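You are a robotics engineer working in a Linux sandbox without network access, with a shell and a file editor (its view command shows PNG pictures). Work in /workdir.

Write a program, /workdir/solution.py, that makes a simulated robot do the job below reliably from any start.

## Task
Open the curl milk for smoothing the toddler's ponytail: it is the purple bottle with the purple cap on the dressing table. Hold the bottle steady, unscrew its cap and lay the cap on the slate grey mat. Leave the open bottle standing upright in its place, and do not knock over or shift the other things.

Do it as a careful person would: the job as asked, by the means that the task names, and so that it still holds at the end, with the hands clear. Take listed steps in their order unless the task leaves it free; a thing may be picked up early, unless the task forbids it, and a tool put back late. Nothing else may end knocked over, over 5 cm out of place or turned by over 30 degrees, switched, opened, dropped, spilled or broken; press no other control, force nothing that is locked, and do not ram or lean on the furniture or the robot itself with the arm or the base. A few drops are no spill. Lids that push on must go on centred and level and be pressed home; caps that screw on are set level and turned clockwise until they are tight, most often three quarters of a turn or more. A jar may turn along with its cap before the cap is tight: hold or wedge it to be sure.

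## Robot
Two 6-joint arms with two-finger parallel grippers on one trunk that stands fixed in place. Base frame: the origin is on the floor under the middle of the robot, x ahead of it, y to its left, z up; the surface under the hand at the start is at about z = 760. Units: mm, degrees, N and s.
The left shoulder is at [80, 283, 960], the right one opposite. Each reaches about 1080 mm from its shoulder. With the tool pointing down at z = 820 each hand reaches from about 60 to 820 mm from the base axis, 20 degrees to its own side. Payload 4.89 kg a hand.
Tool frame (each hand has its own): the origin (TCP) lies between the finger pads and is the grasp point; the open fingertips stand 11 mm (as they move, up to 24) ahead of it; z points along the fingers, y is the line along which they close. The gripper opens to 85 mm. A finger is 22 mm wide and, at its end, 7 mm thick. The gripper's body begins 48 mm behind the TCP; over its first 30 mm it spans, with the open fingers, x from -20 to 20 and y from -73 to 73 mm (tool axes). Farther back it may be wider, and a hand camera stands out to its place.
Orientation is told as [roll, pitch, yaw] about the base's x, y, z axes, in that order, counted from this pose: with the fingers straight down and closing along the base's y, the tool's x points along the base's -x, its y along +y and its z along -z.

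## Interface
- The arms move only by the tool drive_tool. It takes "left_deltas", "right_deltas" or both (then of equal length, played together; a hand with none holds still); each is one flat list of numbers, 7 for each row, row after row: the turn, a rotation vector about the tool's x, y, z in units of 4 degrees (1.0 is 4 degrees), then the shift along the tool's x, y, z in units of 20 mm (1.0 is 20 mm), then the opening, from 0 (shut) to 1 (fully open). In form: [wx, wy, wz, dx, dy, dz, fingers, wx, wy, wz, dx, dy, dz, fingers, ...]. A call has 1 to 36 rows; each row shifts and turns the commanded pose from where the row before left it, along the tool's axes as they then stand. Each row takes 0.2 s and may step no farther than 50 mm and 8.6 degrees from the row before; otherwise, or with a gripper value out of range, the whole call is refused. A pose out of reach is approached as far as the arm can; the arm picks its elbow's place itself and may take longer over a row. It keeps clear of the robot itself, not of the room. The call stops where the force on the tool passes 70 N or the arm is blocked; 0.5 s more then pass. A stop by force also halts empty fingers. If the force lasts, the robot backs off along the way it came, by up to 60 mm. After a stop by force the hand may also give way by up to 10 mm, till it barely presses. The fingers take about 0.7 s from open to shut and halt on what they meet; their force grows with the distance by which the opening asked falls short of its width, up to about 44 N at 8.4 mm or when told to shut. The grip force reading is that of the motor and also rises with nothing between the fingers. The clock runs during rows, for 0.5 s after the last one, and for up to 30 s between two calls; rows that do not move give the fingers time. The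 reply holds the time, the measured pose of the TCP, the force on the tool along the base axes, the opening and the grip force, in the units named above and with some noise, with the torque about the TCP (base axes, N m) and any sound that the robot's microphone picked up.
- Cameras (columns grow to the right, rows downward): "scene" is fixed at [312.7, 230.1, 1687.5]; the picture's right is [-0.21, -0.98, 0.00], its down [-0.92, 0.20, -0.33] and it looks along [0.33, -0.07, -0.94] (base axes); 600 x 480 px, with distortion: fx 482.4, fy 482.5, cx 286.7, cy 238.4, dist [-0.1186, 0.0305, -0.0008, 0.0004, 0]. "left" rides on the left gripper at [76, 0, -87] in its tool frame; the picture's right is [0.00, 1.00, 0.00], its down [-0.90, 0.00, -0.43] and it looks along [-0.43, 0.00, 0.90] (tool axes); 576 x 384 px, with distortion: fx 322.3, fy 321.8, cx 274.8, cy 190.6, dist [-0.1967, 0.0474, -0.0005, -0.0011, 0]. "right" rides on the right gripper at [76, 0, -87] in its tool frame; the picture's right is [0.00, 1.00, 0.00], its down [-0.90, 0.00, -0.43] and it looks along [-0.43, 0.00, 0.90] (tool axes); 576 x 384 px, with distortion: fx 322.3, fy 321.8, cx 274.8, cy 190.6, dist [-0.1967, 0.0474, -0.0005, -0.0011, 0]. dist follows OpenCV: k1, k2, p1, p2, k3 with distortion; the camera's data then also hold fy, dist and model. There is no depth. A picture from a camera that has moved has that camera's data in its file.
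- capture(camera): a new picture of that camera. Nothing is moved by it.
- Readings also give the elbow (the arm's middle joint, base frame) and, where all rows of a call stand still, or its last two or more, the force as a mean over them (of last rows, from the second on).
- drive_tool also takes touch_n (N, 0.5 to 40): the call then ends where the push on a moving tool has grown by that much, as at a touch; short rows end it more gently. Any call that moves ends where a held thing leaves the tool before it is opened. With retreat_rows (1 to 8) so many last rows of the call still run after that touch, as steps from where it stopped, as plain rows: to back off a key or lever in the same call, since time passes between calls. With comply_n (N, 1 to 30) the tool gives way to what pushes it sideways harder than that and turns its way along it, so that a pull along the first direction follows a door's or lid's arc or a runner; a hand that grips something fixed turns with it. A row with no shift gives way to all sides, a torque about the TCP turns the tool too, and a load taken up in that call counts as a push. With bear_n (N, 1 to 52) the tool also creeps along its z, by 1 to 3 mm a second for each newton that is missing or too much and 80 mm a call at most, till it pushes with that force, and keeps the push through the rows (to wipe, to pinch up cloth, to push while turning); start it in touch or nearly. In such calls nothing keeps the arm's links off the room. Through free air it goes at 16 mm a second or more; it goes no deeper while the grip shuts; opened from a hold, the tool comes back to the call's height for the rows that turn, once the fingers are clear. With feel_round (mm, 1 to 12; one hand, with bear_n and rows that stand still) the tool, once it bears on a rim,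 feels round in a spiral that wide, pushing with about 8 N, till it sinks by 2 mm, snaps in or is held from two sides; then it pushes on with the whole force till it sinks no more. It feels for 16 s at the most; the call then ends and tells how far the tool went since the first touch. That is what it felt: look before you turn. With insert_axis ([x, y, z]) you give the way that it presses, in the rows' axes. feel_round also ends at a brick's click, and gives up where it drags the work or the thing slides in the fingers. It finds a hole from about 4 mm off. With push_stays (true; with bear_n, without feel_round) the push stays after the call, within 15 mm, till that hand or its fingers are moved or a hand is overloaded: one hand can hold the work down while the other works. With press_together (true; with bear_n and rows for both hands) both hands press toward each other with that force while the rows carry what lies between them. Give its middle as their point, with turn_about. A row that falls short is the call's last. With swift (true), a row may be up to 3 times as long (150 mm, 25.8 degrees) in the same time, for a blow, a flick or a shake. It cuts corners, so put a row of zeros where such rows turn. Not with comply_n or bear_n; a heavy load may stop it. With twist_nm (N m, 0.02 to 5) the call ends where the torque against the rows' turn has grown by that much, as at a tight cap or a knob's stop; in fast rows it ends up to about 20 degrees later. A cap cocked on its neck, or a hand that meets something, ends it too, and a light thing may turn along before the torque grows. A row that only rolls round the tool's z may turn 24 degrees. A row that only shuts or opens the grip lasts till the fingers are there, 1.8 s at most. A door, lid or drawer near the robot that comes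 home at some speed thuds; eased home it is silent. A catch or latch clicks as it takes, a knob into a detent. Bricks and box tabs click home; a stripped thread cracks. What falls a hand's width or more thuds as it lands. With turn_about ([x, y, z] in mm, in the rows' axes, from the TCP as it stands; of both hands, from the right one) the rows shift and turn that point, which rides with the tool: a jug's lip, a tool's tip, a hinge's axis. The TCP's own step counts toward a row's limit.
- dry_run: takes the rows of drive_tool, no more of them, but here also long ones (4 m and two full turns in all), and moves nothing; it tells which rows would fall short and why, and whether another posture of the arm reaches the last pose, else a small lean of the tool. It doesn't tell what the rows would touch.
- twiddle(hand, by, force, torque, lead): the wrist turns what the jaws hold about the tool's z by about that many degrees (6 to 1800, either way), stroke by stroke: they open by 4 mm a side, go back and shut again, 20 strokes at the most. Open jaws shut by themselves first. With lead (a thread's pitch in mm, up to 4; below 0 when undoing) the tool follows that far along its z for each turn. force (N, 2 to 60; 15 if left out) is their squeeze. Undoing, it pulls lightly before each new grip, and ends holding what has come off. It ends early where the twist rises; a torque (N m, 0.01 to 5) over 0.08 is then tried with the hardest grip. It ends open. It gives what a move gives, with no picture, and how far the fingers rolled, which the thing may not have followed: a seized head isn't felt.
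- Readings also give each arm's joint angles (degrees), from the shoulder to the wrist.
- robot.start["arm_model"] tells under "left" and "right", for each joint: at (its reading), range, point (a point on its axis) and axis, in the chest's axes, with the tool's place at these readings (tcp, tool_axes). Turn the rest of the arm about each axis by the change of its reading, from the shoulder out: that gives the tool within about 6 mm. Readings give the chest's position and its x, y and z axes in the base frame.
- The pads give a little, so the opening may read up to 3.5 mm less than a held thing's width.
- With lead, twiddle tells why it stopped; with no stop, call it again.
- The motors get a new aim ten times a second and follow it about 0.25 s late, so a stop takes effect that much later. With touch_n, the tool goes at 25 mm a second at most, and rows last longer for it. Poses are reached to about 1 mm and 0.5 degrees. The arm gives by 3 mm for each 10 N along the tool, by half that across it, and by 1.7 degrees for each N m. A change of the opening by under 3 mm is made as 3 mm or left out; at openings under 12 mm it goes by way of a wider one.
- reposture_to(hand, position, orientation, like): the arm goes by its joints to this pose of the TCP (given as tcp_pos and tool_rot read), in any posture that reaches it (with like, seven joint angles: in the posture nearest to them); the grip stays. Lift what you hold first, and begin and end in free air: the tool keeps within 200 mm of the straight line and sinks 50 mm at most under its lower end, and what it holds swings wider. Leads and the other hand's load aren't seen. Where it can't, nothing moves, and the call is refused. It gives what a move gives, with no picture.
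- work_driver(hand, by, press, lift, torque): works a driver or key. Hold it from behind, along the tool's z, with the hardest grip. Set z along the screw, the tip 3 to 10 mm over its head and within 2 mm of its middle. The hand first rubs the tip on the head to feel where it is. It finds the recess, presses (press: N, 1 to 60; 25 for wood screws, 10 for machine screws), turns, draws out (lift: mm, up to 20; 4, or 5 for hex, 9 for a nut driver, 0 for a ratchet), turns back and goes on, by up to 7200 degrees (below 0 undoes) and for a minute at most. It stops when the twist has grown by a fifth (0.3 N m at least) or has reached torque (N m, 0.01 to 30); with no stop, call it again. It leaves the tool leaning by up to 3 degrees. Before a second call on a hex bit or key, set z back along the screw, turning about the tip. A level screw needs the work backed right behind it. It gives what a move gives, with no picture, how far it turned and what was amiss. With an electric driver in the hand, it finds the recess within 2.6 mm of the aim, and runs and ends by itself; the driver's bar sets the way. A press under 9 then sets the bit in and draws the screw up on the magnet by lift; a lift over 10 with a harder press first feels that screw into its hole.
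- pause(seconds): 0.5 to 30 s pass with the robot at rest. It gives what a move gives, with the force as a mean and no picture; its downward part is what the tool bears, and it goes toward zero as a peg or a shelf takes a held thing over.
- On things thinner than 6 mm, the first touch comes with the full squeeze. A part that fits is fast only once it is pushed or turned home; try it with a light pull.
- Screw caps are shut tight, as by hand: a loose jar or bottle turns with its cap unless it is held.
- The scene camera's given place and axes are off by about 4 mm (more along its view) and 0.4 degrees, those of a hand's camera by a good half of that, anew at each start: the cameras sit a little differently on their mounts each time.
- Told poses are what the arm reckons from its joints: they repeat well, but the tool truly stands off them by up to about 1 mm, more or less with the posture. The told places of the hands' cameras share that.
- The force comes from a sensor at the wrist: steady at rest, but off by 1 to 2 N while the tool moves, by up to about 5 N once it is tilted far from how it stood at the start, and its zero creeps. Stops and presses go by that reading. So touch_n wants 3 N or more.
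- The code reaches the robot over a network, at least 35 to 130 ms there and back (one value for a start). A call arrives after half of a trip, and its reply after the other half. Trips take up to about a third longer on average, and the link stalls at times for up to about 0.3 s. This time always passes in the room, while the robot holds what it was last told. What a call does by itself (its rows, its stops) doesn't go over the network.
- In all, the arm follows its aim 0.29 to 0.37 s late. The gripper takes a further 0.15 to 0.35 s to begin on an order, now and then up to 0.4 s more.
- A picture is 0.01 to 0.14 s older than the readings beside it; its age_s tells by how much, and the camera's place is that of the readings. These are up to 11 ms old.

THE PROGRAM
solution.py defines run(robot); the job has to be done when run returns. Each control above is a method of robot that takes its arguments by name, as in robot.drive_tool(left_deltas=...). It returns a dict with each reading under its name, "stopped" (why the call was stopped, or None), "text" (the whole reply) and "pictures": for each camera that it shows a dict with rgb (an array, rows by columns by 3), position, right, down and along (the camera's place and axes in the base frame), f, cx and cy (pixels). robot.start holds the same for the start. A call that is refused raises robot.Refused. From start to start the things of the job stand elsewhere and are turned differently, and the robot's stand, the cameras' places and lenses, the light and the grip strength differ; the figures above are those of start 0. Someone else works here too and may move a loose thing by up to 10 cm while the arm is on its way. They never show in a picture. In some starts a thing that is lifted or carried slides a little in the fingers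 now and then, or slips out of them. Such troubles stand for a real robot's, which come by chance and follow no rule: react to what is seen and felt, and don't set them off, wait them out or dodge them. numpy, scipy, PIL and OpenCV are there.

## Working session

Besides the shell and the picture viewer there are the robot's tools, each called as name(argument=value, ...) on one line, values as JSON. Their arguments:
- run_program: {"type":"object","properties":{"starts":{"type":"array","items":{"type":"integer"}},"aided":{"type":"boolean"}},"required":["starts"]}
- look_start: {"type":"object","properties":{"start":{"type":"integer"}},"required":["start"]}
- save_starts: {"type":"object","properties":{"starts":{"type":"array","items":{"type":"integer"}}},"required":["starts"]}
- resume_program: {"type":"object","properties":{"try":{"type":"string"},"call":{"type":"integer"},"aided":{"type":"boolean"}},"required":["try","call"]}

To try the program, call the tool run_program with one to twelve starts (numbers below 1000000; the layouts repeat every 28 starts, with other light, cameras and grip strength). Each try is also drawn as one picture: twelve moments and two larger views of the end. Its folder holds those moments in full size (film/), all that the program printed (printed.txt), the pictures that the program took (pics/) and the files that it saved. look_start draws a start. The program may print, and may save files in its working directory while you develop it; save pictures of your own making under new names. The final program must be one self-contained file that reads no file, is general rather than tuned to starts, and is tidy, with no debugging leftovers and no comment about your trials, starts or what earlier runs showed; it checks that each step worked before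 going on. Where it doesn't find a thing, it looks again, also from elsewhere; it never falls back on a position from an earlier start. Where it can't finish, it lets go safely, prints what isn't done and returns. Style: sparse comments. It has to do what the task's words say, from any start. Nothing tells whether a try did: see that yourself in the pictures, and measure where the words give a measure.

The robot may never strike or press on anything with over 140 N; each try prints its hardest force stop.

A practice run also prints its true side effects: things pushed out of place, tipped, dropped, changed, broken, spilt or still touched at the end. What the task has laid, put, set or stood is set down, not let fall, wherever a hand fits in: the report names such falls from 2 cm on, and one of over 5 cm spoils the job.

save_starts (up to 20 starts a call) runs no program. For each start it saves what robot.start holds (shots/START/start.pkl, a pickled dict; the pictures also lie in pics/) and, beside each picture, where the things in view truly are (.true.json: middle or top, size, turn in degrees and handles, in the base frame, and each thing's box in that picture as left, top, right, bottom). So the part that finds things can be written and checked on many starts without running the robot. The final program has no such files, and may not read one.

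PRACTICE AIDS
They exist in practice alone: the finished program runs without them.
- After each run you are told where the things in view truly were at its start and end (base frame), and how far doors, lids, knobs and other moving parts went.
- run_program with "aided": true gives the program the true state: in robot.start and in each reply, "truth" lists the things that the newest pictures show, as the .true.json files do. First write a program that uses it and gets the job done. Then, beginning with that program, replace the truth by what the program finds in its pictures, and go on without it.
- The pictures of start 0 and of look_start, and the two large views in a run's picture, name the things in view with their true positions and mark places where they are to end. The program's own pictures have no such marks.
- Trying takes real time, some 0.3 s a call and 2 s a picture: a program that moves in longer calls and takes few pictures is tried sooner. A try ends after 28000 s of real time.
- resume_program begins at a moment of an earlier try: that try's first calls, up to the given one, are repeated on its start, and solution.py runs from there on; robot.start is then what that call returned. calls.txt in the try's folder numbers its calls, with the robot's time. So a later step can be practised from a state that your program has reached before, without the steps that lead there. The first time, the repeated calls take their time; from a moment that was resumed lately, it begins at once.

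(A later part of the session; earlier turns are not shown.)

```bash
cd /workdir && sed -n 352,505p main.py
```

```text
        self.field = self.CELL * ndimage.distance_transform_edt(~solid).astype(np.float32)

    def distance(self, points):
        cells = np.moveaxis((points - self.origin) / self.CELL, -1, 0)
        return ndimage.map_coordinates(self.field, cells, order=1, mode="nearest")


# Planning

def hand_balls(opening):
    """Balls (x, y, z, radius) in the tool's frame that cover the gripper and its camera."""
    half, tip = opening / 2, fingertip(opening)
    quarter = [(6, half + 3.5, tip - back, 6) for back in (6, 17, 29)]
    quarter += [(7, half + 13, tip - 47, 14), (7, 50 + half / 5, tip - 64, 15), (7, 50 + half / 5, -75, 15)]
    balls = [(i * x, j * y, z, r) for x, y, z, r in quarter for i, j in product((-1, 1), repeat=2)]
    balls += [(0, y, -70, 22) for y in (-28, 0, 28)] + [(81, 0, -98, 21), (55, 0, -108, 14)]
    return np.array(balls, float)


def bottle_balls(xy):
    return np.array([[*xy, z, BOTTLE_RADIUS] for z in np.arange(TABLE + 20, CAP_TOP - 10, 20)])


class Arm:
    """Closed-form model of an arm in the posture that it starts in."""

    def __init__(self, model, chest):
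        joints = np.array(model["point"]) + chest
        axis = np.array(model["axis"][1])
        self.base = joints[0]
        self.offset = (joints - self.base) @ axis
        flat = joints - np.outer(self.offset, axis)
        self.upper, self.fore = np.linalg.norm(flat[3] - flat[1]), np.linalg.norm(flat[4] - flat[3])
        to_tcp = np.array(model["tcp"]) + chest - joints[5]
        self.hand = to_tcp @ model["tool_axes"][2]
        self.wrist = np.sqrt(to_tcp @ to_tcp - self.hand ** 2)

    def balls(self, poses, opening, strict=True):
        """Balls that cover the arm at each pose of a path; if strict, None where its joints cannot follow."""
        p, R = np.array([pose.p for pose in poses]), np.array([pose.R for pose in poses])
        x, y, z = np.moveaxis(R, 2, 0)
        wrist3 = p - self.hand * z
        dx, dy, _ = (wrist3 - self.base).T
        pan = np.arctan2(dy, dx) - np.arcsin(np.clip(self.offset[5] / np.hypot(dx, dy), -1, 1))
        side = np.column_stack([-np.sin(pan), np.cos(pan), np.zeros_like(pan)])
        link = np.cross(z, side)
        bend = np.linalg.norm(link, axis=1, keepdims=True)
        link /= np.maximum(bend, 1e-9)
        roll = np.degrees(np.arctan2((y * link).sum(1), -(x * link).sum(1)))
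        wrist2 = wrist3 - self.wrist * link
        chord = wrist2 - self.offset[5] * side - self.base
        span = np.linalg.norm(chord, axis=1, keepdims=True)
        if strict and (span.max() > self.upper + self.fore - 12 or np.hypot(dx, dy).min() < 220
                       or bend.min() < 0.24 or abs(roll).max() > 168 or (abs(np.diff(roll)) > 90).any()):
            return None
        along = np.minimum((span ** 2 + self.upper ** 2 - self.fore ** 2) / (2 * span), self.upper)
        elbow = self.base + (along * chord + np.sqrt(self.upper ** 2 - along ** 2) * np.cross(chord, side)) / span
        wrist1 = self.base + chord + self.offset[4] * side
        outward = -np.sign(self.offset[5]) * side
        links = [(self.base + self.offset[1] * side, elbow + self.offset[1] * side, 55, 8),
                 (elbow + self.offset[1] * side, elbow, 58, 4),
                 (elbow + self.offset[3] * side, wrist1, 40, 14),
                 (wrist1 + 20 * outward, wrist2, 42, 6),
                 (wrist2 - 20 * link, wrist3, 42, 5),
                 (wrist3 - 20 * z, p - 105 * z, 42, 7)]
        hand = hand_balls(opening)
        centres = [np.linspace(a, b, n, axis=1) for a, b, _, n in links]
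        centres.append(p[:, None] + hand[:, :3] @ R.transpose(0, 2, 1))
        radii = np.concatenate([np.full(n, r) for _, _, r, n in links] + [hand[:, 3]])
        return np.dstack([np.concatenate(centres, 1), np.tile(radii, (len(p), 1))])

    def aloft(self, pose):
        """The pose at travel height, drawn toward the shoulder as far as the reach demands."""
        high = Pose(at_height(pose.p[:2], max(pose.p[2], TRAVEL_HEIGHT)), pose.R)
        inward = at_height(self.base[:2] - pose.p[:2], 0)
        for share in np.arange(0, 0.3, 0.02):
            if self.balls([shifted(high, share * inward)], OPEN) is not None:
                return shifted(high, share * inward)
        return high

    def rate(self, poses, opening, room, others):
        """A soft minimum of the gaps that the arm's parts keep along a path, and the narrowest gap."""
        balls = self.balls(poses, opening)
        if balls is None:
            return -np.inf, -np.inf
        centres, radii = balls[..., :3], balls[0, :, 3]
        gaps = (cdist(centres.reshape(-1, 3), others[:, :3]) - others[:, 3]).min(1).reshape(len(poses), -1)
        if room:
            gaps = np.minimum(gaps, room.distance(centres))
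        # Only the pads, the smallest balls, may come down to the table.
        gaps = np.minimum(gaps, np.where(radii > radii.min(), centres[..., 2] - TABLE - 8, np.inf)).min(0) - radii
        return -8 * np.log(np.exp(-gaps / 8).sum() + np.exp(-5)), gaps.min()

    def choose(self, choices, stations, opening, room, others):
        """The best of (cost, choice) pairs, going by the room left along stations(*choice)."""
        best = NO_PLAN
        for cost, choice in sorted(choices, key=lambda pair: pair[0]):
            way = stations(*choice)
            if self.rate(way, opening, room, others)[0] - cost > best.score:
                score, gap = self.rate(through([self.aloft(way[0])] + way, 15), opening, room, others)
                if gap > 0 and score - cost > best.score:
                    best = Plan(score - cost, gap, choice)
        return best

    def rest(self):
        return Pose(at_height(self.base[:2] * [1, 0.85] + [320, 0], SURVEY_HEIGHT), TOOL_DOWN)


def plan_hold(arm, bottle, room, others):
    choices = [(0.3 * abs(pitch - 30) + 0.2 * abs(height - 95), (bottle, heading, pitch, height))
               for heading, pitch, height in product(range(0, 360, 5), (25, 30, 33), (85, 95, 105))]
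    return arm.choose(choices, hold_stations, BOTTLE_OPENING, room, others)


def plan_unscrew(arm, bottle, lean, room, others):
    choices = [(0.1 * abs(lean), (bottle, yaw, lean)) for yaw in range(0, 360, 10)]
    return arm.choose(choices, unscrew_stations, CAP_OPENING, room, others)


def plan_lay(arm, spots, lean, room, others):
    """Where and how to lay the cap, preferring the near part of the mat."""
    away = np.linalg.norm(spots, axis=1)
    choices = [(0.3 * extra, (spot, yaw, lean))
               for spot, extra in zip(spots, away - away.min()) for yaw in range(0, 360, 15)]
    return arm.choose(choices, lay_stations, CAP_OPENING, room, others)


def plan_pick(arm, cap, lean, room, others):
    choices = [(0.1 * abs(lean), (cap, yaw, lean, TABLE + MAT_THICKNESS / 2)) for yaw in range(0, 360, 10)]
    return arm.choose(choices, lay_stations, CAP_OPENING, room, others)


def joint_score(*plans):
    return -np.logaddexp.reduce([-plan.score / 8 for plan in plans])


# Acting

class Hand:
    """One arm of the robot with its gripper."""

    def __init__(self, body, name):
        self.body, self.name = body, name
        self.arm = Arm(body.state["arm_model"][name], np.array(body.state["chest position"]))
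        self.aim = self.pose()
        self.opening = OPEN
        self.way_out = []

    def reading(self, key):
        return np.array(self.body.state[f"{self.name}_{key}"], float)

    def pose(self):
        return Pose(self.reading("tcp_pos"), turn("xyz", self.reading("tool_rot")) @ TOOL_DOWN)
```

View /workdir/runs/005_start7/film.png

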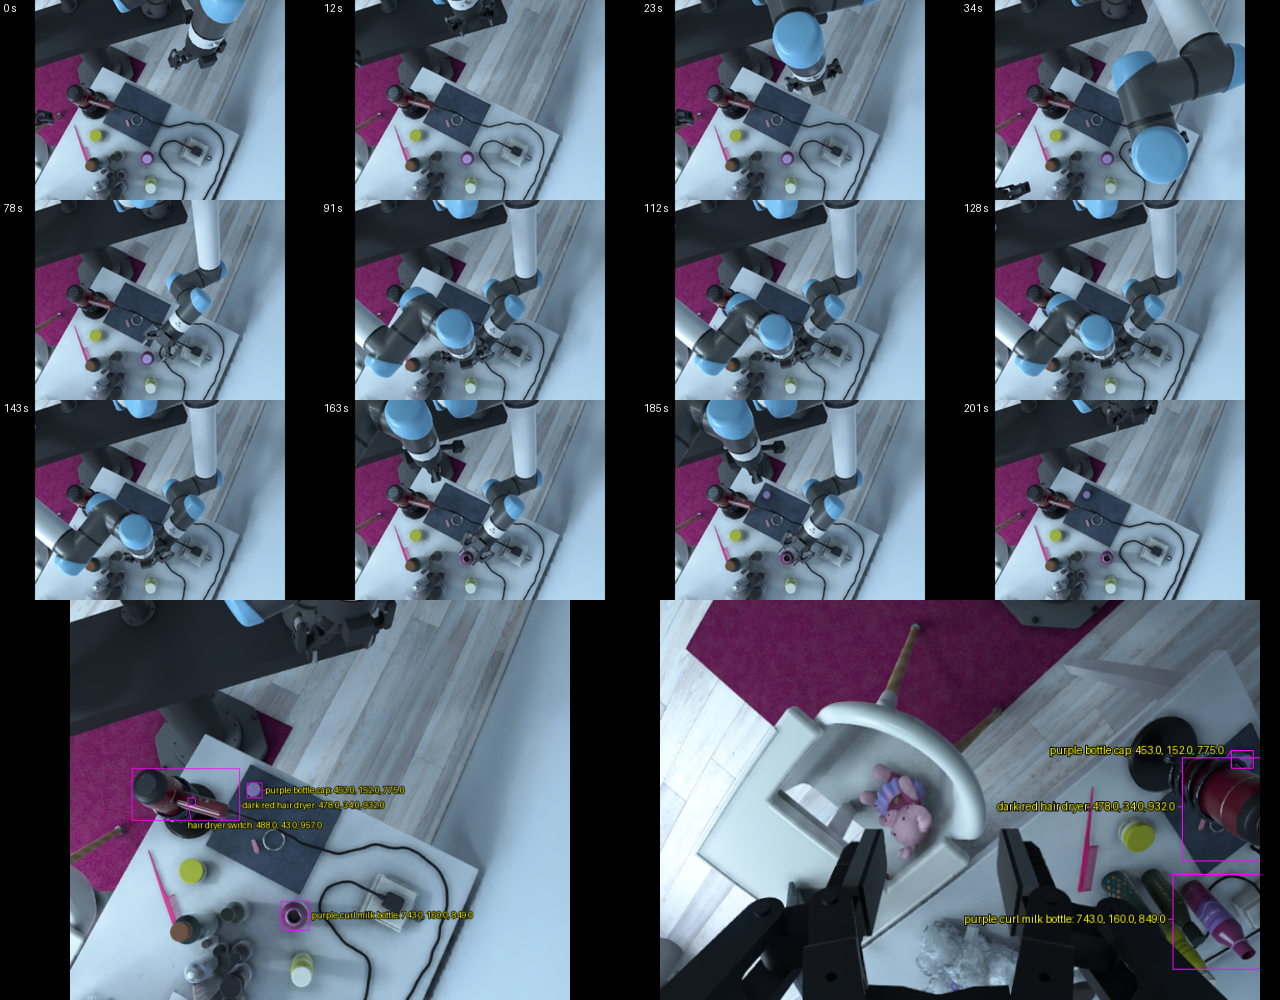

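run_program(starts=[100,101,102,103,104,105,106,107,108,109,110,111])

```text
start 100: the program ran to its end; ended at 201 s after 102 calls; force stops 0; side effects: none; picture: runs/006_start100/film.png
truly, at the start (base frame, mm): purple curl milk bottle middle [683.0, -152.0, 849.0], turned 62.0 degrees; slate grey heat mat top [509.0, 142.0, 765.0], turned -45.0 degrees; hair dryer switch middle [488.0, 43.0, 957.0], slid to -0.0 (shut 0.0, open 24.0); purple bottle cap middle [683.0, -152.0, 931.0], turned 62.0 degrees; dark red hair dryer middle [478.0, 35.0, 932.0], turned 55.0 degrees; black bottle cap middle [702.0, 47.0, 917.0], turned -80.0 degrees; brown bottle cap middle [707.0, -34.0, 953.0], turned -15.0 degrees; black hair slide middle [535.0, 156.0, 767.0], turned 50.0 degrees; silver bangle middle [575.0, 162.0, 767.0], turned -45.0 degrees; dark olive lotion bottle middle [702.0, 47.0, 844.0], turned -80.0 degrees; rose hair slide middle [576.0, 118.0, 767.0], turned 3.0 degrees; slate grey heat mat middle [548.0, 171.0, 762.0], turned -45.0 degrees; black bottle cap middle [783.0, 31.0, 889.0], turned 105.0 degrees; white bottle cap middle [848.0, 142.0, 913.0], turned -45.0 degrees; pink silk peony middle [905.0, -183.0, 937.0], turned -18.0 degrees; spiral dryer stand middle [452.0, -2.0, 839.0], turned -45.0 degrees
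truly, at the end (base frame, mm): purple curl milk bottle middle [682.0, -153.0, 849.0], turned 63.0 degrees; slate grey heat mat top [509.0, 142.0, 765.0], turned -45.0 degrees; hair dryer switch middle [488.0, 43.0, 957.0], slid to -0.0 (shut 0.0, open 24.0); dark red hair dryer middle [478.0, 35.0, 932.0], turned 55.0 degrees; purple bottle cap middle [455.0, 168.0, 775.0], turned 76.0 degrees
truly, parts that move: hair dryer switch slides from 0 (shut) to 24 (open) mm: -0 at the start, -0 to -0 on the way, -0 at the end; spray can button slides from 0 (shut) to 3 (open) mm: -0 at the start, -0 to -0 on the way, -0 at the end; left little drawer slides from 0 (shut) to 52 (open) mm: 0 at the start, 0 to 0 on the way, 0 at the end
50.1  949.4] err [-1.2  0.7 -0.3] [ 0.1 -0.1 -0. ] F [-0.2 -0.1 -0.2] Tz -0.03 w 46.4 0.1  
  148.3 unscrew.grip l 4 [ 683.5 -150.1  949.6] err [-1.2  0.7 -0.1] [ 0.1 -0.  -0. ] F [-0.3  0.   0.1] Tz -0.01 w 31.6 26.2  
  152.3 unscrew l 16 [ 680.  -149.2  949.8] err [-0.3  0.8 -0.7] [ 0.1 -0.   0.2] F [ 0.6 -0.5  0.8] Tz -0.02 w 31.6 25.8  
  155.8 unscrew.feel l 14 [ 679.6 -149.2  963.3] err [-0.7  0.8 -1.2] [ 0.3 -0.   0.2] F [0.  0.  0.1] Tz -0.03 w 31.6 25.4  
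  158.0 unscrew.go l 7 [ 679.7 -148.7 1005.2] err [-0.6  1.3 -0.3] [ 0.3 -0.   0.2] F [ 0.5  0.3 -0.1] Tz -0.05 w 31.6 25.3  
* plan_lay 22 gap 35 (array([455, 165]), 315, -8)
  165.0 lay_cap.travel l 30 [ 453.8  169.4 1108.7] err [ 1.   2.2 -1.3] [ 0.4 -0.2  0.5] F [0.3 0.  0.6] Tz -0.02 w 31.6 26.1  
  166.5 lay_cap.go l 3 [ 454.2  170.  1109.6] err [ 1.4  2.8 -0.4] [0.1 0.1 0.5] F [0.  0.2 0.3] Tz -0.01 w 31.6 25.4  
  171.4 lay_cap.go l 21 [453.4 169.  820.2] err [ 0.6  1.8 -1.3] [0.1 0.1 0.5] F [ 0.  -0.1  0.9] Tz -0.01 w 31.2 25.5  
  177.0 lay_cap.set_down.feel l 26 [453.5 169.2 789.3] err [0.7 2.  5.8] [0.1 0.1 0.5] F [0.4 0.1 1. ] Tz -0.01 w 31.2 25.4 stopped in row 25 (left hand): the force on the tool changed by as much as was asked; the commanded pose now lies on the row's line, as far along as the tool got 
  179.2 lay_cap.set_down.grip l 4 [453.5 169.2 789.3] err [0. 0. 0.] [0. 0. 0.] F [0.  0.5 0.5] Tz -0.02 w 46.4 0.0  
  181.1 lay_cap.set_down.go l 6 [452.8 167.1 821.3] err [-0.  -0.1 -0.2] [ 0.1  0.1 -0. ] F [0.  0.1 0.3] Tz -0.03 w 46.4 0.0  
  184.9 lay_cap l 15 [ 453.3  167.5 1109.7] err [ 0.5  0.3 -0.3] [ 0.  -0.4 -0.3] F [-0.1 -0.1  0.4] Tz -0.01 w 46.4 0.1  
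* fit_outline ('loose_cap_outline', 1, array([455, 165]), array([457. , 167.7]), 0.77)
  186.8 release_bottle.grip r 4 [ 681.2 -156.5  858.6] err [-0.3  0.5  0.3] [ 0.4  0.  -0. ] F [ 0.5  0.8 -0.6] Tz 0.11 w 56.4 0.0  
  188.8 release_bottle.grip r 4 [ 681.2 -156.5  858.6] err [-0.3  0.5  0.3] [ 0.4  0.  -0. ] F [ 0.5  0.5 -0.2] Tz 0.11 w 78.4 0.0  
  191.3 release_bottle.go r 9 [ 672.1 -206.1  892.2] err [-0.7  0.4  1.3] [ 0.4  0.  -0. ] F [ 0.5  1.2 -0.2] Tz 0.11 w 78.4 0.0  
* fit_outline ('body_outline', 1, array([ 682.4, -152. ]), array([ 680.4, -154.1]), 0.67)
  194.6 withdraw.travel l 12 [ 378.9  357.7 1149.5] err [-1.1  0.4 -0.5] [ 0.  -0.2 -0.5] F [-0.4  0.2  0.5] Tz -0.02 w 46.4 0.1  
  200.8 withdraw.travel r 27 [ 379.2 -353.6 1151.6] err [-0.8  3.1  1.6] [0.4 0.2 0.1] F [0.6 0.6 0. ] Tz 0.01 w 78.4 0.0

start 101: the program ran to its end; ended at 180 s after 96 calls; force stops 0; side effects: none; picture: runs/006_start101/film.png
truly, at the start (base frame, mm): purple curl milk bottle middle [763.0, -131.0, 849.0], turned -148.0 degrees; slate grey heat mat top [509.0, 141.0, 765.0], turned -45.0 degrees; hair dryer switch middle [488.0, 43.0, 957.0], slid to -0.0 (shut 0.0, open 24.0); dark red hair dryer middle [478.0, 34.0, 932.0], turned 55.0 degrees; black bottle cap middle [702.0, 46.0, 917.0], turned -80.0 degrees; brown bottle cap middle [707.0, -35.0, 953.0], turned -15.0 degrees; black hair slide middle [535.0, 155.0, 767.0], turned 50.0 degrees; silver bangle middle [575.0, 162.0, 767.0], turned -45.0 degrees; rose hair slide middle [576.0, 118.0, 767.0], turned 3.0 degrees; dark olive lotion bottle middle [702.0, 46.0, 844.0], turned -80.0 degrees; slate grey heat mat middle [548.0, 170.0, 762.0], turned -45.0 degrees; black bottle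 cap middle [783.0, 31.0, 889.0], turned 105.0 degrees; spiral dryer stand middle [452.0, -2.0, 839.0], turned -45.0 degrees; pine green shampoo bottle middle [707.0, -35.0, 861.0], turned -15.0 degrees; yellow jar lid middle [589.0, -28.0, 791.0], turned -15.0 degrees; white bottle cap middle [849.0, 141.0, 913.0], turned -45.0 degrees
truly, at the end (base frame, mm): purple curl milk bottle middle [762.0, -130.0, 849.0], turned -148.0 degrees; slate grey heat mat top [509.0, 141.0, 765.0], turned -45.0 degrees; hair dryer switch middle [488.0, 43.0, 957.0], slid to -0.0 (shut 0.0, open 24.0); purple bottle cap middle [451.0, 167.0, 775.0], turned 87.0 degrees; dark red hair dryer middle [478.0, 34.0, 932.0], turned 55.0 degrees
truly, parts that move: hair dryer switch slides from 0 (shut) to 24 (open) mm: -0 at the start, -0 to -0 on the way, -0 at the end; spray can button slides from 0 (shut) to 3 (open) mm: -0 at the start, -0 to -0 on the way, -0 at the end; left little drawer slides from 0 (shut) to 52 (open) mm: 0 at the start, 0 to 0 on the way, 0 at the end
0.4  0.1] [ 0.1 -0.1  0. ] F [ 0.3 -0.7  0.9] Tz -0.01 w 46.4 0.1  
  128.5 unscrew.grip l 4 [ 762.6 -125.3  950. ] err [-1.7 -0.2  0.2] [ 0.  -0.3  0.1] F [-0.5 -0.4  1.1] Tz -0.01 w 31.7 28.8  
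  132.4 unscrew l 16 [ 755.9 -128.8  950.9] err [-0.7  0.6  0.3] [ 0.1 -0.  -0.1] F [1.4 1.1 2.6] Tz -0.01 w 31.7 28.6  
  135.9 unscrew.feel l 14 [ 756.  -128.6  964.2] err [-0.6  0.8 -0.4] [ 0.1 -0.1 -0.1] F [-0.5  0.4 -0.1] Tz -0.03 w 31.7 28.3  
  138.0 unscrew.go l 7 [ 756.  -128.7 1005.5] err [-0.6  0.7 -0.1] [ 0.  -0.2 -0.1] F [-0.9  0.7 -0.1] Tz -0.03 w 31.7 28.2  
* plan_lay 22 gap 34 (array([455, 165]), 315, -16)
  145.4 lay_cap.travel l 32 [ 450.4  168.5 1111.8] err [-0.3 -0.8  1.8] [-0.1 -0.2 -0.2] F [0.  0.1 0.3] Tz 0.0 w 31.1 28.2  
  147.1 lay_cap.go l 4 [ 450.3  168.6 1112. ] err [-0.4 -0.7  2. ] [-0.2 -0.2 -0.1] F [-0.3 -0.4  0.2] Tz 0.02 w 31.1 28.0  
  151.9 lay_cap.go l 21 [448.4 169.8 824.8] err [-2.3  0.5  2.5] [-0.3 -0.3 -0.1] F [-0.8 -0.7  0.7] Tz 0.05 w 31.1 27.9  
  157.6 lay_cap.set_down.feel l 26 [448.4 169.6 791.4] err [-2.3  0.3  7.1] [-0.3 -0.3 -0.1] F [-0.5 -0.1  1.6] Tz 0.03 w 31.1 28.2 stopped in row 25 (left hand): the force on the tool changed by as much as was asked; the commanded pose now lies on the row's line, as far along as the tool got 
  159.5 lay_cap.set_down.grip l 4 [448.4 169.6 791.4] err [0. 0. 0.] [0. 0. 0.] F [-0.6 -0.1  1.4] Tz 0.02 w 46.4 0.0  
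  161.2 lay_cap.set_down.go l 5 [450.8 169.7 822. ] err [ 0.1  0.4 -0.3] [ 0.3 -0.3 -0.1] F [-0.7 -0.2 -0.2] Tz 0.03 w 46.4 0.0  
  165.1 lay_cap l 16 [ 450.9  170.6 1109.1] err [ 0.2  1.3 -0.9] [ 0.4  0.1 -0.2] F [-0.1  0.3  0.2] Tz 0.0 w 46.4 0.1  
* fit_outline ('loose_cap_outline', 1, array([455, 165]), array([450.7, 166.3]), 0.75)
  167.1 release_bottle.grip r 4 [ 758.1 -135.   868.4] err [-1.1  0.1  0.1] [-0.1  0.1 -0.1] F [-1.  -0.4  1.5] Tz -0.08 w 56.3 0.0  
  169.0 release_bottle.grip r 4 [ 758.1 -135.   868.4] err [-1.1  0.1  0.1] [-0.1  0.1 -0.1] F [-1.5 -0.5  1.5] Tz -0.12 w 78.5 0.1  
  171.5 release_bottle.go r 9 [ 733.  -179.   900.9] err [-1.  -0.4 -0. ] [-0.1  0.1 -0. ] F [-1.8 -0.3  1.4] Tz -0.18 w 78.5 0.1  
* fit_outline ('body_outline', 1, array([ 761.7, -130.7]), array([ 760.3, -129.8]), 0.7)
  174.7 withdraw.travel l 12 [ 380.   358.6 1148.6] err [-0.1  1.4 -1.4] [ 0.2 -0.1  0.1] F [-0.4 -0.3  0.3] Tz -0.01 w 46.4 0.0  
  180.4 withdraw.travel r 25 [ 378.1 -357.8 1148.4] err [-2.  -1.  -1.6] [-0.2  0.3 -0.2] F [ 0.4  1.1 -0.4] Tz 0.01 w 78.5 0.1

start 102: the program ran to its end; ended at 268 s after 154 calls; force stops 0; side effects: none; picture: runs/006_start102/film.png
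truly, at the start (base frame, mm): purple curl milk bottle middle [727.0, 84.0, 849.0], turned -48.0 degrees; slate grey heat mat top [474.0, 106.0, 765.0], turned -45.0 degrees; brown bottle cap middle [671.0, -70.0, 953.0], turned -15.0 degrees; hair dryer switch middle [453.0, 8.0, 957.0], slid to -0.0 (shut 0.0, open 24.0); dark red hair dryer middle [443.0, -1.0, 932.0], turned 55.0 degrees; black bottle cap middle [667.0, 11.0, 917.0], turned -80.0 degrees; pine green shampoo bottle middle [671.0, -70.0, 861.0], turned -15.0 degrees; spray can button middle [752.0, -87.0, 908.0], slid to -0.0 (shut 0.0, open 3.0); yellow jar lid middle [554.0, -64.0, 791.0], turned -15.0 degrees; grey balm cap middle [709.0, -61.0, 839.0], turned -15.0 degrees; black bottle cap middle [748.0, -4.0, 889.0], turned 105.0 degrees; purple bottle cap middle [727.0, 84.0, 931.0], turned -48.0 degrees; dark olive lotion bottle middle [667.0, 11.0, 844.0], turned -80.0 degrees; yellow-lidded pomade jar middle [554.0, -64.0, 777.0], turned -15.0 degrees; black bottle cap middle [793.0, -22.0, 909.0], turned -115.0 degrees; spiral dryer stand middle [416.0, -37.0, 839.0], turned -45.0 degrees
truly, at the end (base frame, mm): purple curl milk bottle middle [731.0, 86.0, 849.0], turned -49.0 degrees; slate grey heat mat top [474.0, 106.0, 765.0], turned -45.0 degrees; dark red hair dryer middle [443.0, -1.0, 932.0], turned 54.0 degrees; hair dryer switch middle [453.0, 7.0, 957.0], slid to 0.0 (shut 0.0, open 24.0); purple bottle cap middle [431.0, 127.0, 775.0], turned 64.0 degrees
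truly, parts that move: hair dryer switch slides from 0 (shut) to 24 (open) mm: -0 at the start, -0 to -0 on the way, 0 at the end; spray can button slides from 0 (shut) to 3 (open) mm: -0 at the start, -0 to -0 on the way, -0 at the end
33.3 lay_cap.go r 3 [ 427.   122.6 1110.6] err [ 2.  -0.5  0.6] [-0.2 -0.1  0.2] F [-0.1 -0.6  1.2] Tz 0.01 w 30.8 33.2  
  238.2 lay_cap.go r 21 [426.1 122.8 821.5] err [ 1.1 -0.3  0. ] [-0.2 -0.1  0.2] F [ 0.1 -0.3  0.7] Tz 0.01 w 30.8 33.3  
  243.8 lay_cap.set_down.feel r 26 [430.4 128.  800.6] err [ 5.4  4.9 17.1] [-1.1  0.8  0.3] F [-0.8 -0.7  1. ] Tz 0.02 w 30.8 32.9 stopped in row 26 (right hand): the arm was blocked (forearm on something outside); the commanded pose is now the measured one ['the right forearm leant on something, up to 88 N', 'hardest press of base, trunk or arm so far: 82 N', 'stops so far: 1']
  245.7 lay_cap.set_down.grip r 4 [430.5 127.9 801. ] err [ 0.1 -0.1  0.4] [-0.1  0.  -0. ] F [-0.8 -0.8  0.9] Tz 0.02 w 46.0 0.0  ['the right forearm leant on something, up to 13 N', 'hardest press of base, trunk or arm so far: 82 N', 'stops so far: 1']
  247.2 lay_cap.set_down.go r 4 [424.5 122.  820.5] err [-0.5 -1.1 -1. ] [ 0.1  0.  -0.2] F [-0.4 -0.6  0.7] Tz 0.01 w 46.0 0.1  ['the right forearm leant on something, up to 11 N', 'hardest press of base, trunk or arm so far: 82 N', 'stops so far: 1']
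  250.8 lay_cap r 15 [ 425.8  122.7 1109.4] err [ 0.8 -0.4 -0.6] [ 0.1  0.1 -0.2] F [-0.6 -0.1 -0.2] Tz 0.01 w 46.0 0.0  ['hardest press of base, trunk or arm so far: 82 N', 'stops so far: 1']
* fit_outline ('loose_cap_outline', 1, array([425, 120]), array([429.7, 127.3]), 0.78)
  252.8 release_bottle.grip l 4 [728.1  87.7 870.2] err [ 1.3 -0.6  1.9] [-0.   0.4  0.2] F [ 1.8 -0.2  3.8] Tz -0.14 w 56.0 0.0  ['hardest press of base, trunk or arm so far: 82 N', 'stops so far: 1']
  254.9 release_bottle.grip l 4 [728.1  87.7 870.2] err [ 1.3 -0.6  1.9] [-0.   0.4  0.2] F [ 1.8 -0.2  3.7] Tz -0.14 w 78.0 0.1  ['hardest press of base, trunk or arm so far: 82 N', 'stops so far: 1']
  257.4 release_bottle.go l 9 [686.2 116.7 902.2] err [ 0.6 -0.4  1.3] [-0.   0.4  0.2] F [ 3.  -0.5  4. ] Tz -0.17 w 78.0 0.0  ['hardest press of base, trunk or arm so far: 82 N', 'stops so far: 1']
* fit_outline ('body_outline', 1, array([730.9,  85.4]), array([730.5,  89.8]), 0.58)
  262.6 withdraw.travel r 22 [ 381.2 -356.8 1150.4] err [1.1 0.2 0.4] [ 0.1 -0.1 -0.4] F [0.  0.4 0.3] Tz 0.0 w 46.0 0.1  ['hardest press of base, trunk or arm so far: 82 N', 'stops so far: 1']
  268.3 withdraw.travel l 25 [ 379.8  357.  1149.5] err [-0.3  0.  -0.5] [-0.1  0.6  0.3] F [-0.3 -0.8  0.4] Tz 0.0 w 78.0 0.0  ['hardest press of base, trunk or arm so far: 82 N', 'stops so far: 1']

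start 103: the program ran to its end; ended at 198 s after 102 calls; force stops 0; side effects: none; picture: runs/006_start103/film.png
truly, at the start (base frame, mm): purple curl milk bottle middle [581.0, -170.0, 849.0], turned -162.0 degrees; slate grey heat mat top [474.0, 106.0, 765.0], turned -45.0 degrees; purple bottle cap middle [581.0, -170.0, 931.0], turned -162.0 degrees; hair dryer switch middle [453.0, 8.0, 957.0], slid to -0.0 (shut 0.0, open 24.0); black bottle cap middle [667.0, 11.0, 917.0], turned -80.0 degrees; brown bottle cap middle [671.0, -70.0, 953.0], turned -15.0 degrees; dark red hair dryer middle [443.0, -1.0, 932.0], turned 55.0 degrees; pink silk peony middle [870.0, -219.0, 937.0], turned -18.0 degrees; spray can button middle [752.0, -87.0, 908.0], slid to -0.0 (shut 0.0, open 3.0); white bottle cap middle [813.0, 106.0, 913.0], turned -45.0 degrees; black bottle cap middle [748.0, -4.0, 889.0], turned 105.0 degrees; pine green shampoo bottle middle [671.0, -70.0, 861.0], turned -15.0 degrees; dark olive lotion bottle middle [667.0, 11.0, 844.0], turned -80.0 degrees; brown jar lid middle [828.0, -147.0, 897.0], turned -15.0 degrees; tablet power button middle [769.0, -613.0, 951.0], slid to -0.0 (shut 0.0, open 1.0); silver bangle middle [539.0, 127.0, 767.0], turned -45.0 degrees
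truly, at the end (base frame, mm): purple curl milk bottle middle [580.0, -170.0, 849.0], turned -160.0 degrees; slate grey heat mat top [474.0, 106.0, 765.0], turned -45.0 degrees; dark red hair dryer middle [443.0, -1.0, 932.0], turned 55.0 degrees; hair dryer switch middle [453.0, 8.0, 957.0], slid to -0.0 (shut 0.0, open 24.0); purple bottle cap middle [425.0, 121.0, 775.0], turned -162.0 degrees; brown bottle cap middle [671.0, -70.0, 953.0], turned -15.0 degrees
truly, parts that move: hair dryer switch slides from 0 (shut) to 24 (open) mm: -0 at the start, -0 to -0 on the way, -0 at the end; spray can button slides from 0 (shut) to 3 (open) mm: -0 at the start, -0 to -0 on the way, -0 at the end; tablet power button slides from 0 (shut) to 1 (open) mm: -0 at the start, -0 to -0 on the way, -0 at the end
  951. ] err [-0.7  1.   0.4] [ 0.4  0.5 -0.2] F [ 0.3  1.  -0.1] Tz 0.02 w 46.0 0.0  
  145.8 unscrew.grip l 4 [ 583.9 -164.2  951.4] err [-0.5  0.9  0.8] [ 0.5  0.6 -0.2] F [ 1.2 -0.4  1.3] Tz 0.04 w 31.5 31.1  
  149.7 unscrew l 16 [ 576.1 -164.7  951.3] err [ 0.1  0.7 -0. ] [ 0.2  0.8 -0.5] F [3.3 1.3 2.7] Tz -0.05 w 31.5 30.3  
  153.2 unscrew.feel l 14 [ 576.3 -164.6  964.9] err [ 0.3  0.8 -0.4] [ 0.2  0.7 -0.3] F [ 0.6  1.3 -0.3] Tz -0.05 w 31.5 30.7  
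  155.4 unscrew.go l 7 [ 576.1 -164.1 1006.8] err [0.1 1.3 0.5] [ 0.2  0.7 -0.3] F [0.8 0.9 0. ] Tz -0.05 w 31.5 31.0  
* plan_lay 22 gap 34 (array([425, 120]), 315, -16)
  162.0 lay_cap.travel l 27 [ 418.   124.8 1106.2] err [-2.7  0.5 -3.8] [ 0.2  0.8 -0.1] F [ 0.1 -0.1  0.4] Tz 0.0 w 31.5 30.8  
  163.6 lay_cap.go l 4 [ 417.7  125.9 1106.4] err [-3.   1.6 -3.6] [ 0.2  0.6 -0.2] F [0.5 0.9 0.5] Tz -0.03 w 31.5 30.3  
  168.6 lay_cap.go l 21 [420.6 124.6 819. ] err [-0.1  0.3 -3.3] [ 0.1  0.6 -0.2] F [0.9 0.7 0.3] Tz -0.05 w 31.5 30.6  
  173.4 lay_cap.set_down.feel l 26 [421.  124.6 792. ] err [0.3 0.3 7.7] [ 0.1  0.6 -0.2] F [0.3 0.7 0.1] Tz -0.01 w 31.5 30.7 stopped in row 21 (left hand): the force on the tool changed by as much as was asked; the commanded pose now lies on the row's line, as far along as the tool got 
  175.3 lay_cap.set_down.grip l 4 [421.  124.6 792. ] err [0. 0. 0.] [0. 0. 0.] F [0.2 0.7 0.5] Tz -0.01 w 46.5 0.0  
  177.1 lay_cap.set_down.go l 5 [420.6 124.5 822.6] err [-0.1  0.2  0.3] [ 0.4  0.1 -0.2] F [ 0.6  1.4 -0.2] Tz -0.05 w 46.5 0.1  
  181.0 lay_cap l 16 [ 420.3  125.1 1109.9] err [-0.4  0.8 -0.1] [ 0.2  0.2 -0. ] F [0.1 0.3 0.2] Tz -0.01 w 46.5 0.1  
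* fit_outline ('loose_cap_outline', 1, array([425, 120]), array([425.7, 121. ]), 0.77)
  183.1 release_bottle.grip r 4 [ 582.  -176.2  859.1] err [ 2.3 -0.3  0.8] [-0.1 -0.5  0.1] F [-1.3 -1.1 -1.5] Tz -0.18 w 56.0 0.1  
  185.2 release_bottle.grip r 4 [ 582.  -176.2  859.1] err [ 2.3 -0.3  0.8] [-0.1 -0.5  0.1] F [-1.5 -0.9 -1.4] Tz -0.2 w 78.0 0.0  
  187.7 release_bottle.go r 9 [ 586.4 -226.4  891.9] err [ 2.3 -0.4  1. ] [-0.1 -0.5  0.1] F [-1.5 -1.5 -1.6] Tz -0.2 w 78.0 0.0  
* fit_outline ('body_outline', 1, array([ 579.3, -170.9]), array([ 578. , -171.3]), 0.76)
  191.2 withdraw.travel l 13 [ 379.1  357.7 1148.7] err [-0.9  0.8 -1.3] [ 0.3  0.  -0.1] F [ 0.3 -0.3 -0.3] Tz 0.02 w 46.5 0.1  
  197.5 withdraw.travel r 28 [ 384.9 -356.  1153.4] err [4.9 1.1 3.4] [ 0.2 -0.3  0.2] F [-0.3  0.4  0.8] Tz -0.01 w 78.0 0.0

start 104: the program ran to its end; ended at 447 s after 312 calls; force stops 0; side effects: none; picture: runs/006_start104/film.png
truly, at the start (base frame, mm): purple curl milk bottle middle [701.0, 112.0, 849.0], turned -79.0 degrees; slate grey heat mat top [474.0, 106.0, 765.0], turned -45.0 degrees; hair dryer switch middle [453.0, 8.0, 957.0], slid to -0.0 (shut 0.0, open 24.0); dark red hair dryer middle [443.0, -1.0, 932.0], turned 55.0 degrees; brown bottle cap middle [671.0, -70.0, 953.0], turned -15.0 degrees; black bottle cap middle [667.0, 11.0, 917.0], turned -80.0 degrees; spiral dryer stand middle [416.0, -37.0, 839.0], turned -45.0 degrees; pine green shampoo bottle middle [671.0, -70.0, 861.0], turned -15.0 degrees; yellow jar lid middle [554.0, -64.0, 791.0], turned -15.0 degrees; spray can button middle [752.0, -87.0, 908.0], slid to -0.0 (shut 0.0, open 3.0); purple bottle cap middle [701.0, 112.0, 931.0], turned -79.0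 degrees; hair dryer plug middle [750.0, 325.0, 808.0], turned -45.0 degrees; yellow-lidded pomade jar middle [554.0, -64.0, 777.0], turned -15.0 degrees; black bottle cap middle [748.0, -4.0, 889.0], turned 105.0 degrees; grey balm cap middle [709.0, -61.0, 839.0], turned -15.0 degrees; dark olive lotion bottle middle [667.0, 11.0, 844.0], turned -80.0 degrees
truly, at the end (base frame, mm): purple curl milk bottle middle [701.0, 112.0, 849.0], turned -79.0 degrees; slate grey heat mat top [474.0, 106.0, 765.0], turned -45.0 degrees; dark red hair dryer middle [443.0, -1.0, 932.0], turned 55.0 degrees; hair dryer switch middle [453.0, 8.0, 957.0], slid to -0.0 (shut 0.0, open 24.0)
truly, parts that move: hair dryer switch slides from 0 (shut) to 24 (open) mm: -0 at the start, -0 to -0 on the way, -0 at the end; spray can button slides from 0 (shut) to 3 (open) mm: -0 at the start, -0 to -0 on the way, -0 at the end
 err [ 1.   1.4 -0.3] [-0.  -0.1  0.2] F [ 0.1 -0.1 -0.4] Tz 0.0 w 85.1 0.0  
* find_mat (24, array([492.5, 175.6]))
* fit_outline ('bottle_outline', 14, array([685, 115]), array([697.9, 111.3]), 0.41)
* point_cloud 196600
* point_cloud 256629
* plan_hold 20 gap 39 (array([697.9, 111.3]), 295, 33, 105)
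* plan_unscrew 5 gap 21 (array([697.9, 111.3]), 120, 0)
* plan_lay -4 gap 27 (array([455, 165]), 315, 0)
* plan_unscrew 7 gap 23 (array([697.9, 111.3]), 290, 8)
* plan_lay 6 gap 19 (array([425, 135]), 90, 8)
* plan_unscrew 7 gap 23 (array([697.9, 111.3]), 110, -8)
* plan_lay 8 gap 23 (array([425, 135]), 270, -8)
* plan_unscrew 7 gap 22 (array([697.9, 111.3]), 280, 16)
* plan_lay 7 gap 20 (array([425, 120]), 90, 16)
* plan_unscrew 7 gap 22 (array([697.9, 111.3]), 100, -16)
* plan_lay 8 gap 20 (array([425, 120]), 270, -16)
* plan_unscrew 6 gap 21 (array([697.9, 111.3]), 270, 24)
* plan_lay 3 gap 14 (array([425, 120]), 75, 24)
* plan_unscrew 6 gap 21 (array([697.9, 111.3]), 90, -24)
* plan_lay 1 gap 14 (array([425, 120]), 255, -24)
* plan_hold 8 gap 26 (array([697.9, 111.3]), 310, 33, 105)
* plan_unscrew -inf gap -inf None
* plan_lay -17 gap 2 (array([425, 120]), 75, 0)
* plan_unscrew -inf gap -inf None
* plan_lay -inf gap -inf None
* plan_unscrew -inf gap -inf None
* plan_lay -4 gap 13 (array([425, 120]), 15, -8)
* plan_unscrew -3 gap 14 (array([697.9, 111.3]), 0, 16)
* plan_lay -5 gap 5 (array([425, 120]), 180, 16)
* plan_unscrew -inf gap -inf None
* plan_lay 3 gap 18 (array([425, 120]), 15, -16)
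* plan_unscrew -1 gap 18 (array([697.9, 111.3]), 350, 24)
* plan_lay 1 gap 10 (array([425, 120]), 180, 24)
* plan_unscrew -inf gap -inf None
* plan_lay 8 gap 22 (array([425, 120]), 15, -24)
  438.5 hold_bottle.travel l 20 [ 675.8  162.7 1031. ] err [1.3 1.2 0.1] [-0.2  0.2  0.3] F [ 2.4 -0.4 -0.5] Tz -0.22 w 85.1 0.1  
* fit_outline ('bottle_outline', 1, array([697.9, 111.3]), array([703.9, 110.3]), 0.31)
  440.3 hold_bottle.go l 5 [675.5 162.7 965.9] err [ 1.   1.2 -0. ] [-0.2  0.2  0.3] F [ 2.2 -0.3 -0.5] Tz -0.21 w 85.1 0.1  
* fit_outline ('bottle_outline', 1, array([697.9, 111.3]), array([708.2,  98.4]), 0.43)
Setback: the bottle does not stand where it was seen.
  442.3 give_up.withdraw.travel r 6 [ 382.3 -357.6 1150.7] err [ 2.4 -0.6  0.7] [-0.  -0.2  0.2] F [0.  0.3 0.2] Tz 0.02 w 85.1 0.1  
  447.5 give_up.withdraw.travel l 22 [ 381.3  358.2 1150.3] err [1.4 1.2 0.3] [ 0.1 -0.2  0.1] F [-0.4 -0.3 -0.4] Tz -0.01 w 85.1 0.1  
Not done: the bottle is not open.

start 105: the program ran to its end; ended at 195 s after 96 calls; force stops 0; side effects: none; picture: runs/006_start105/film.png
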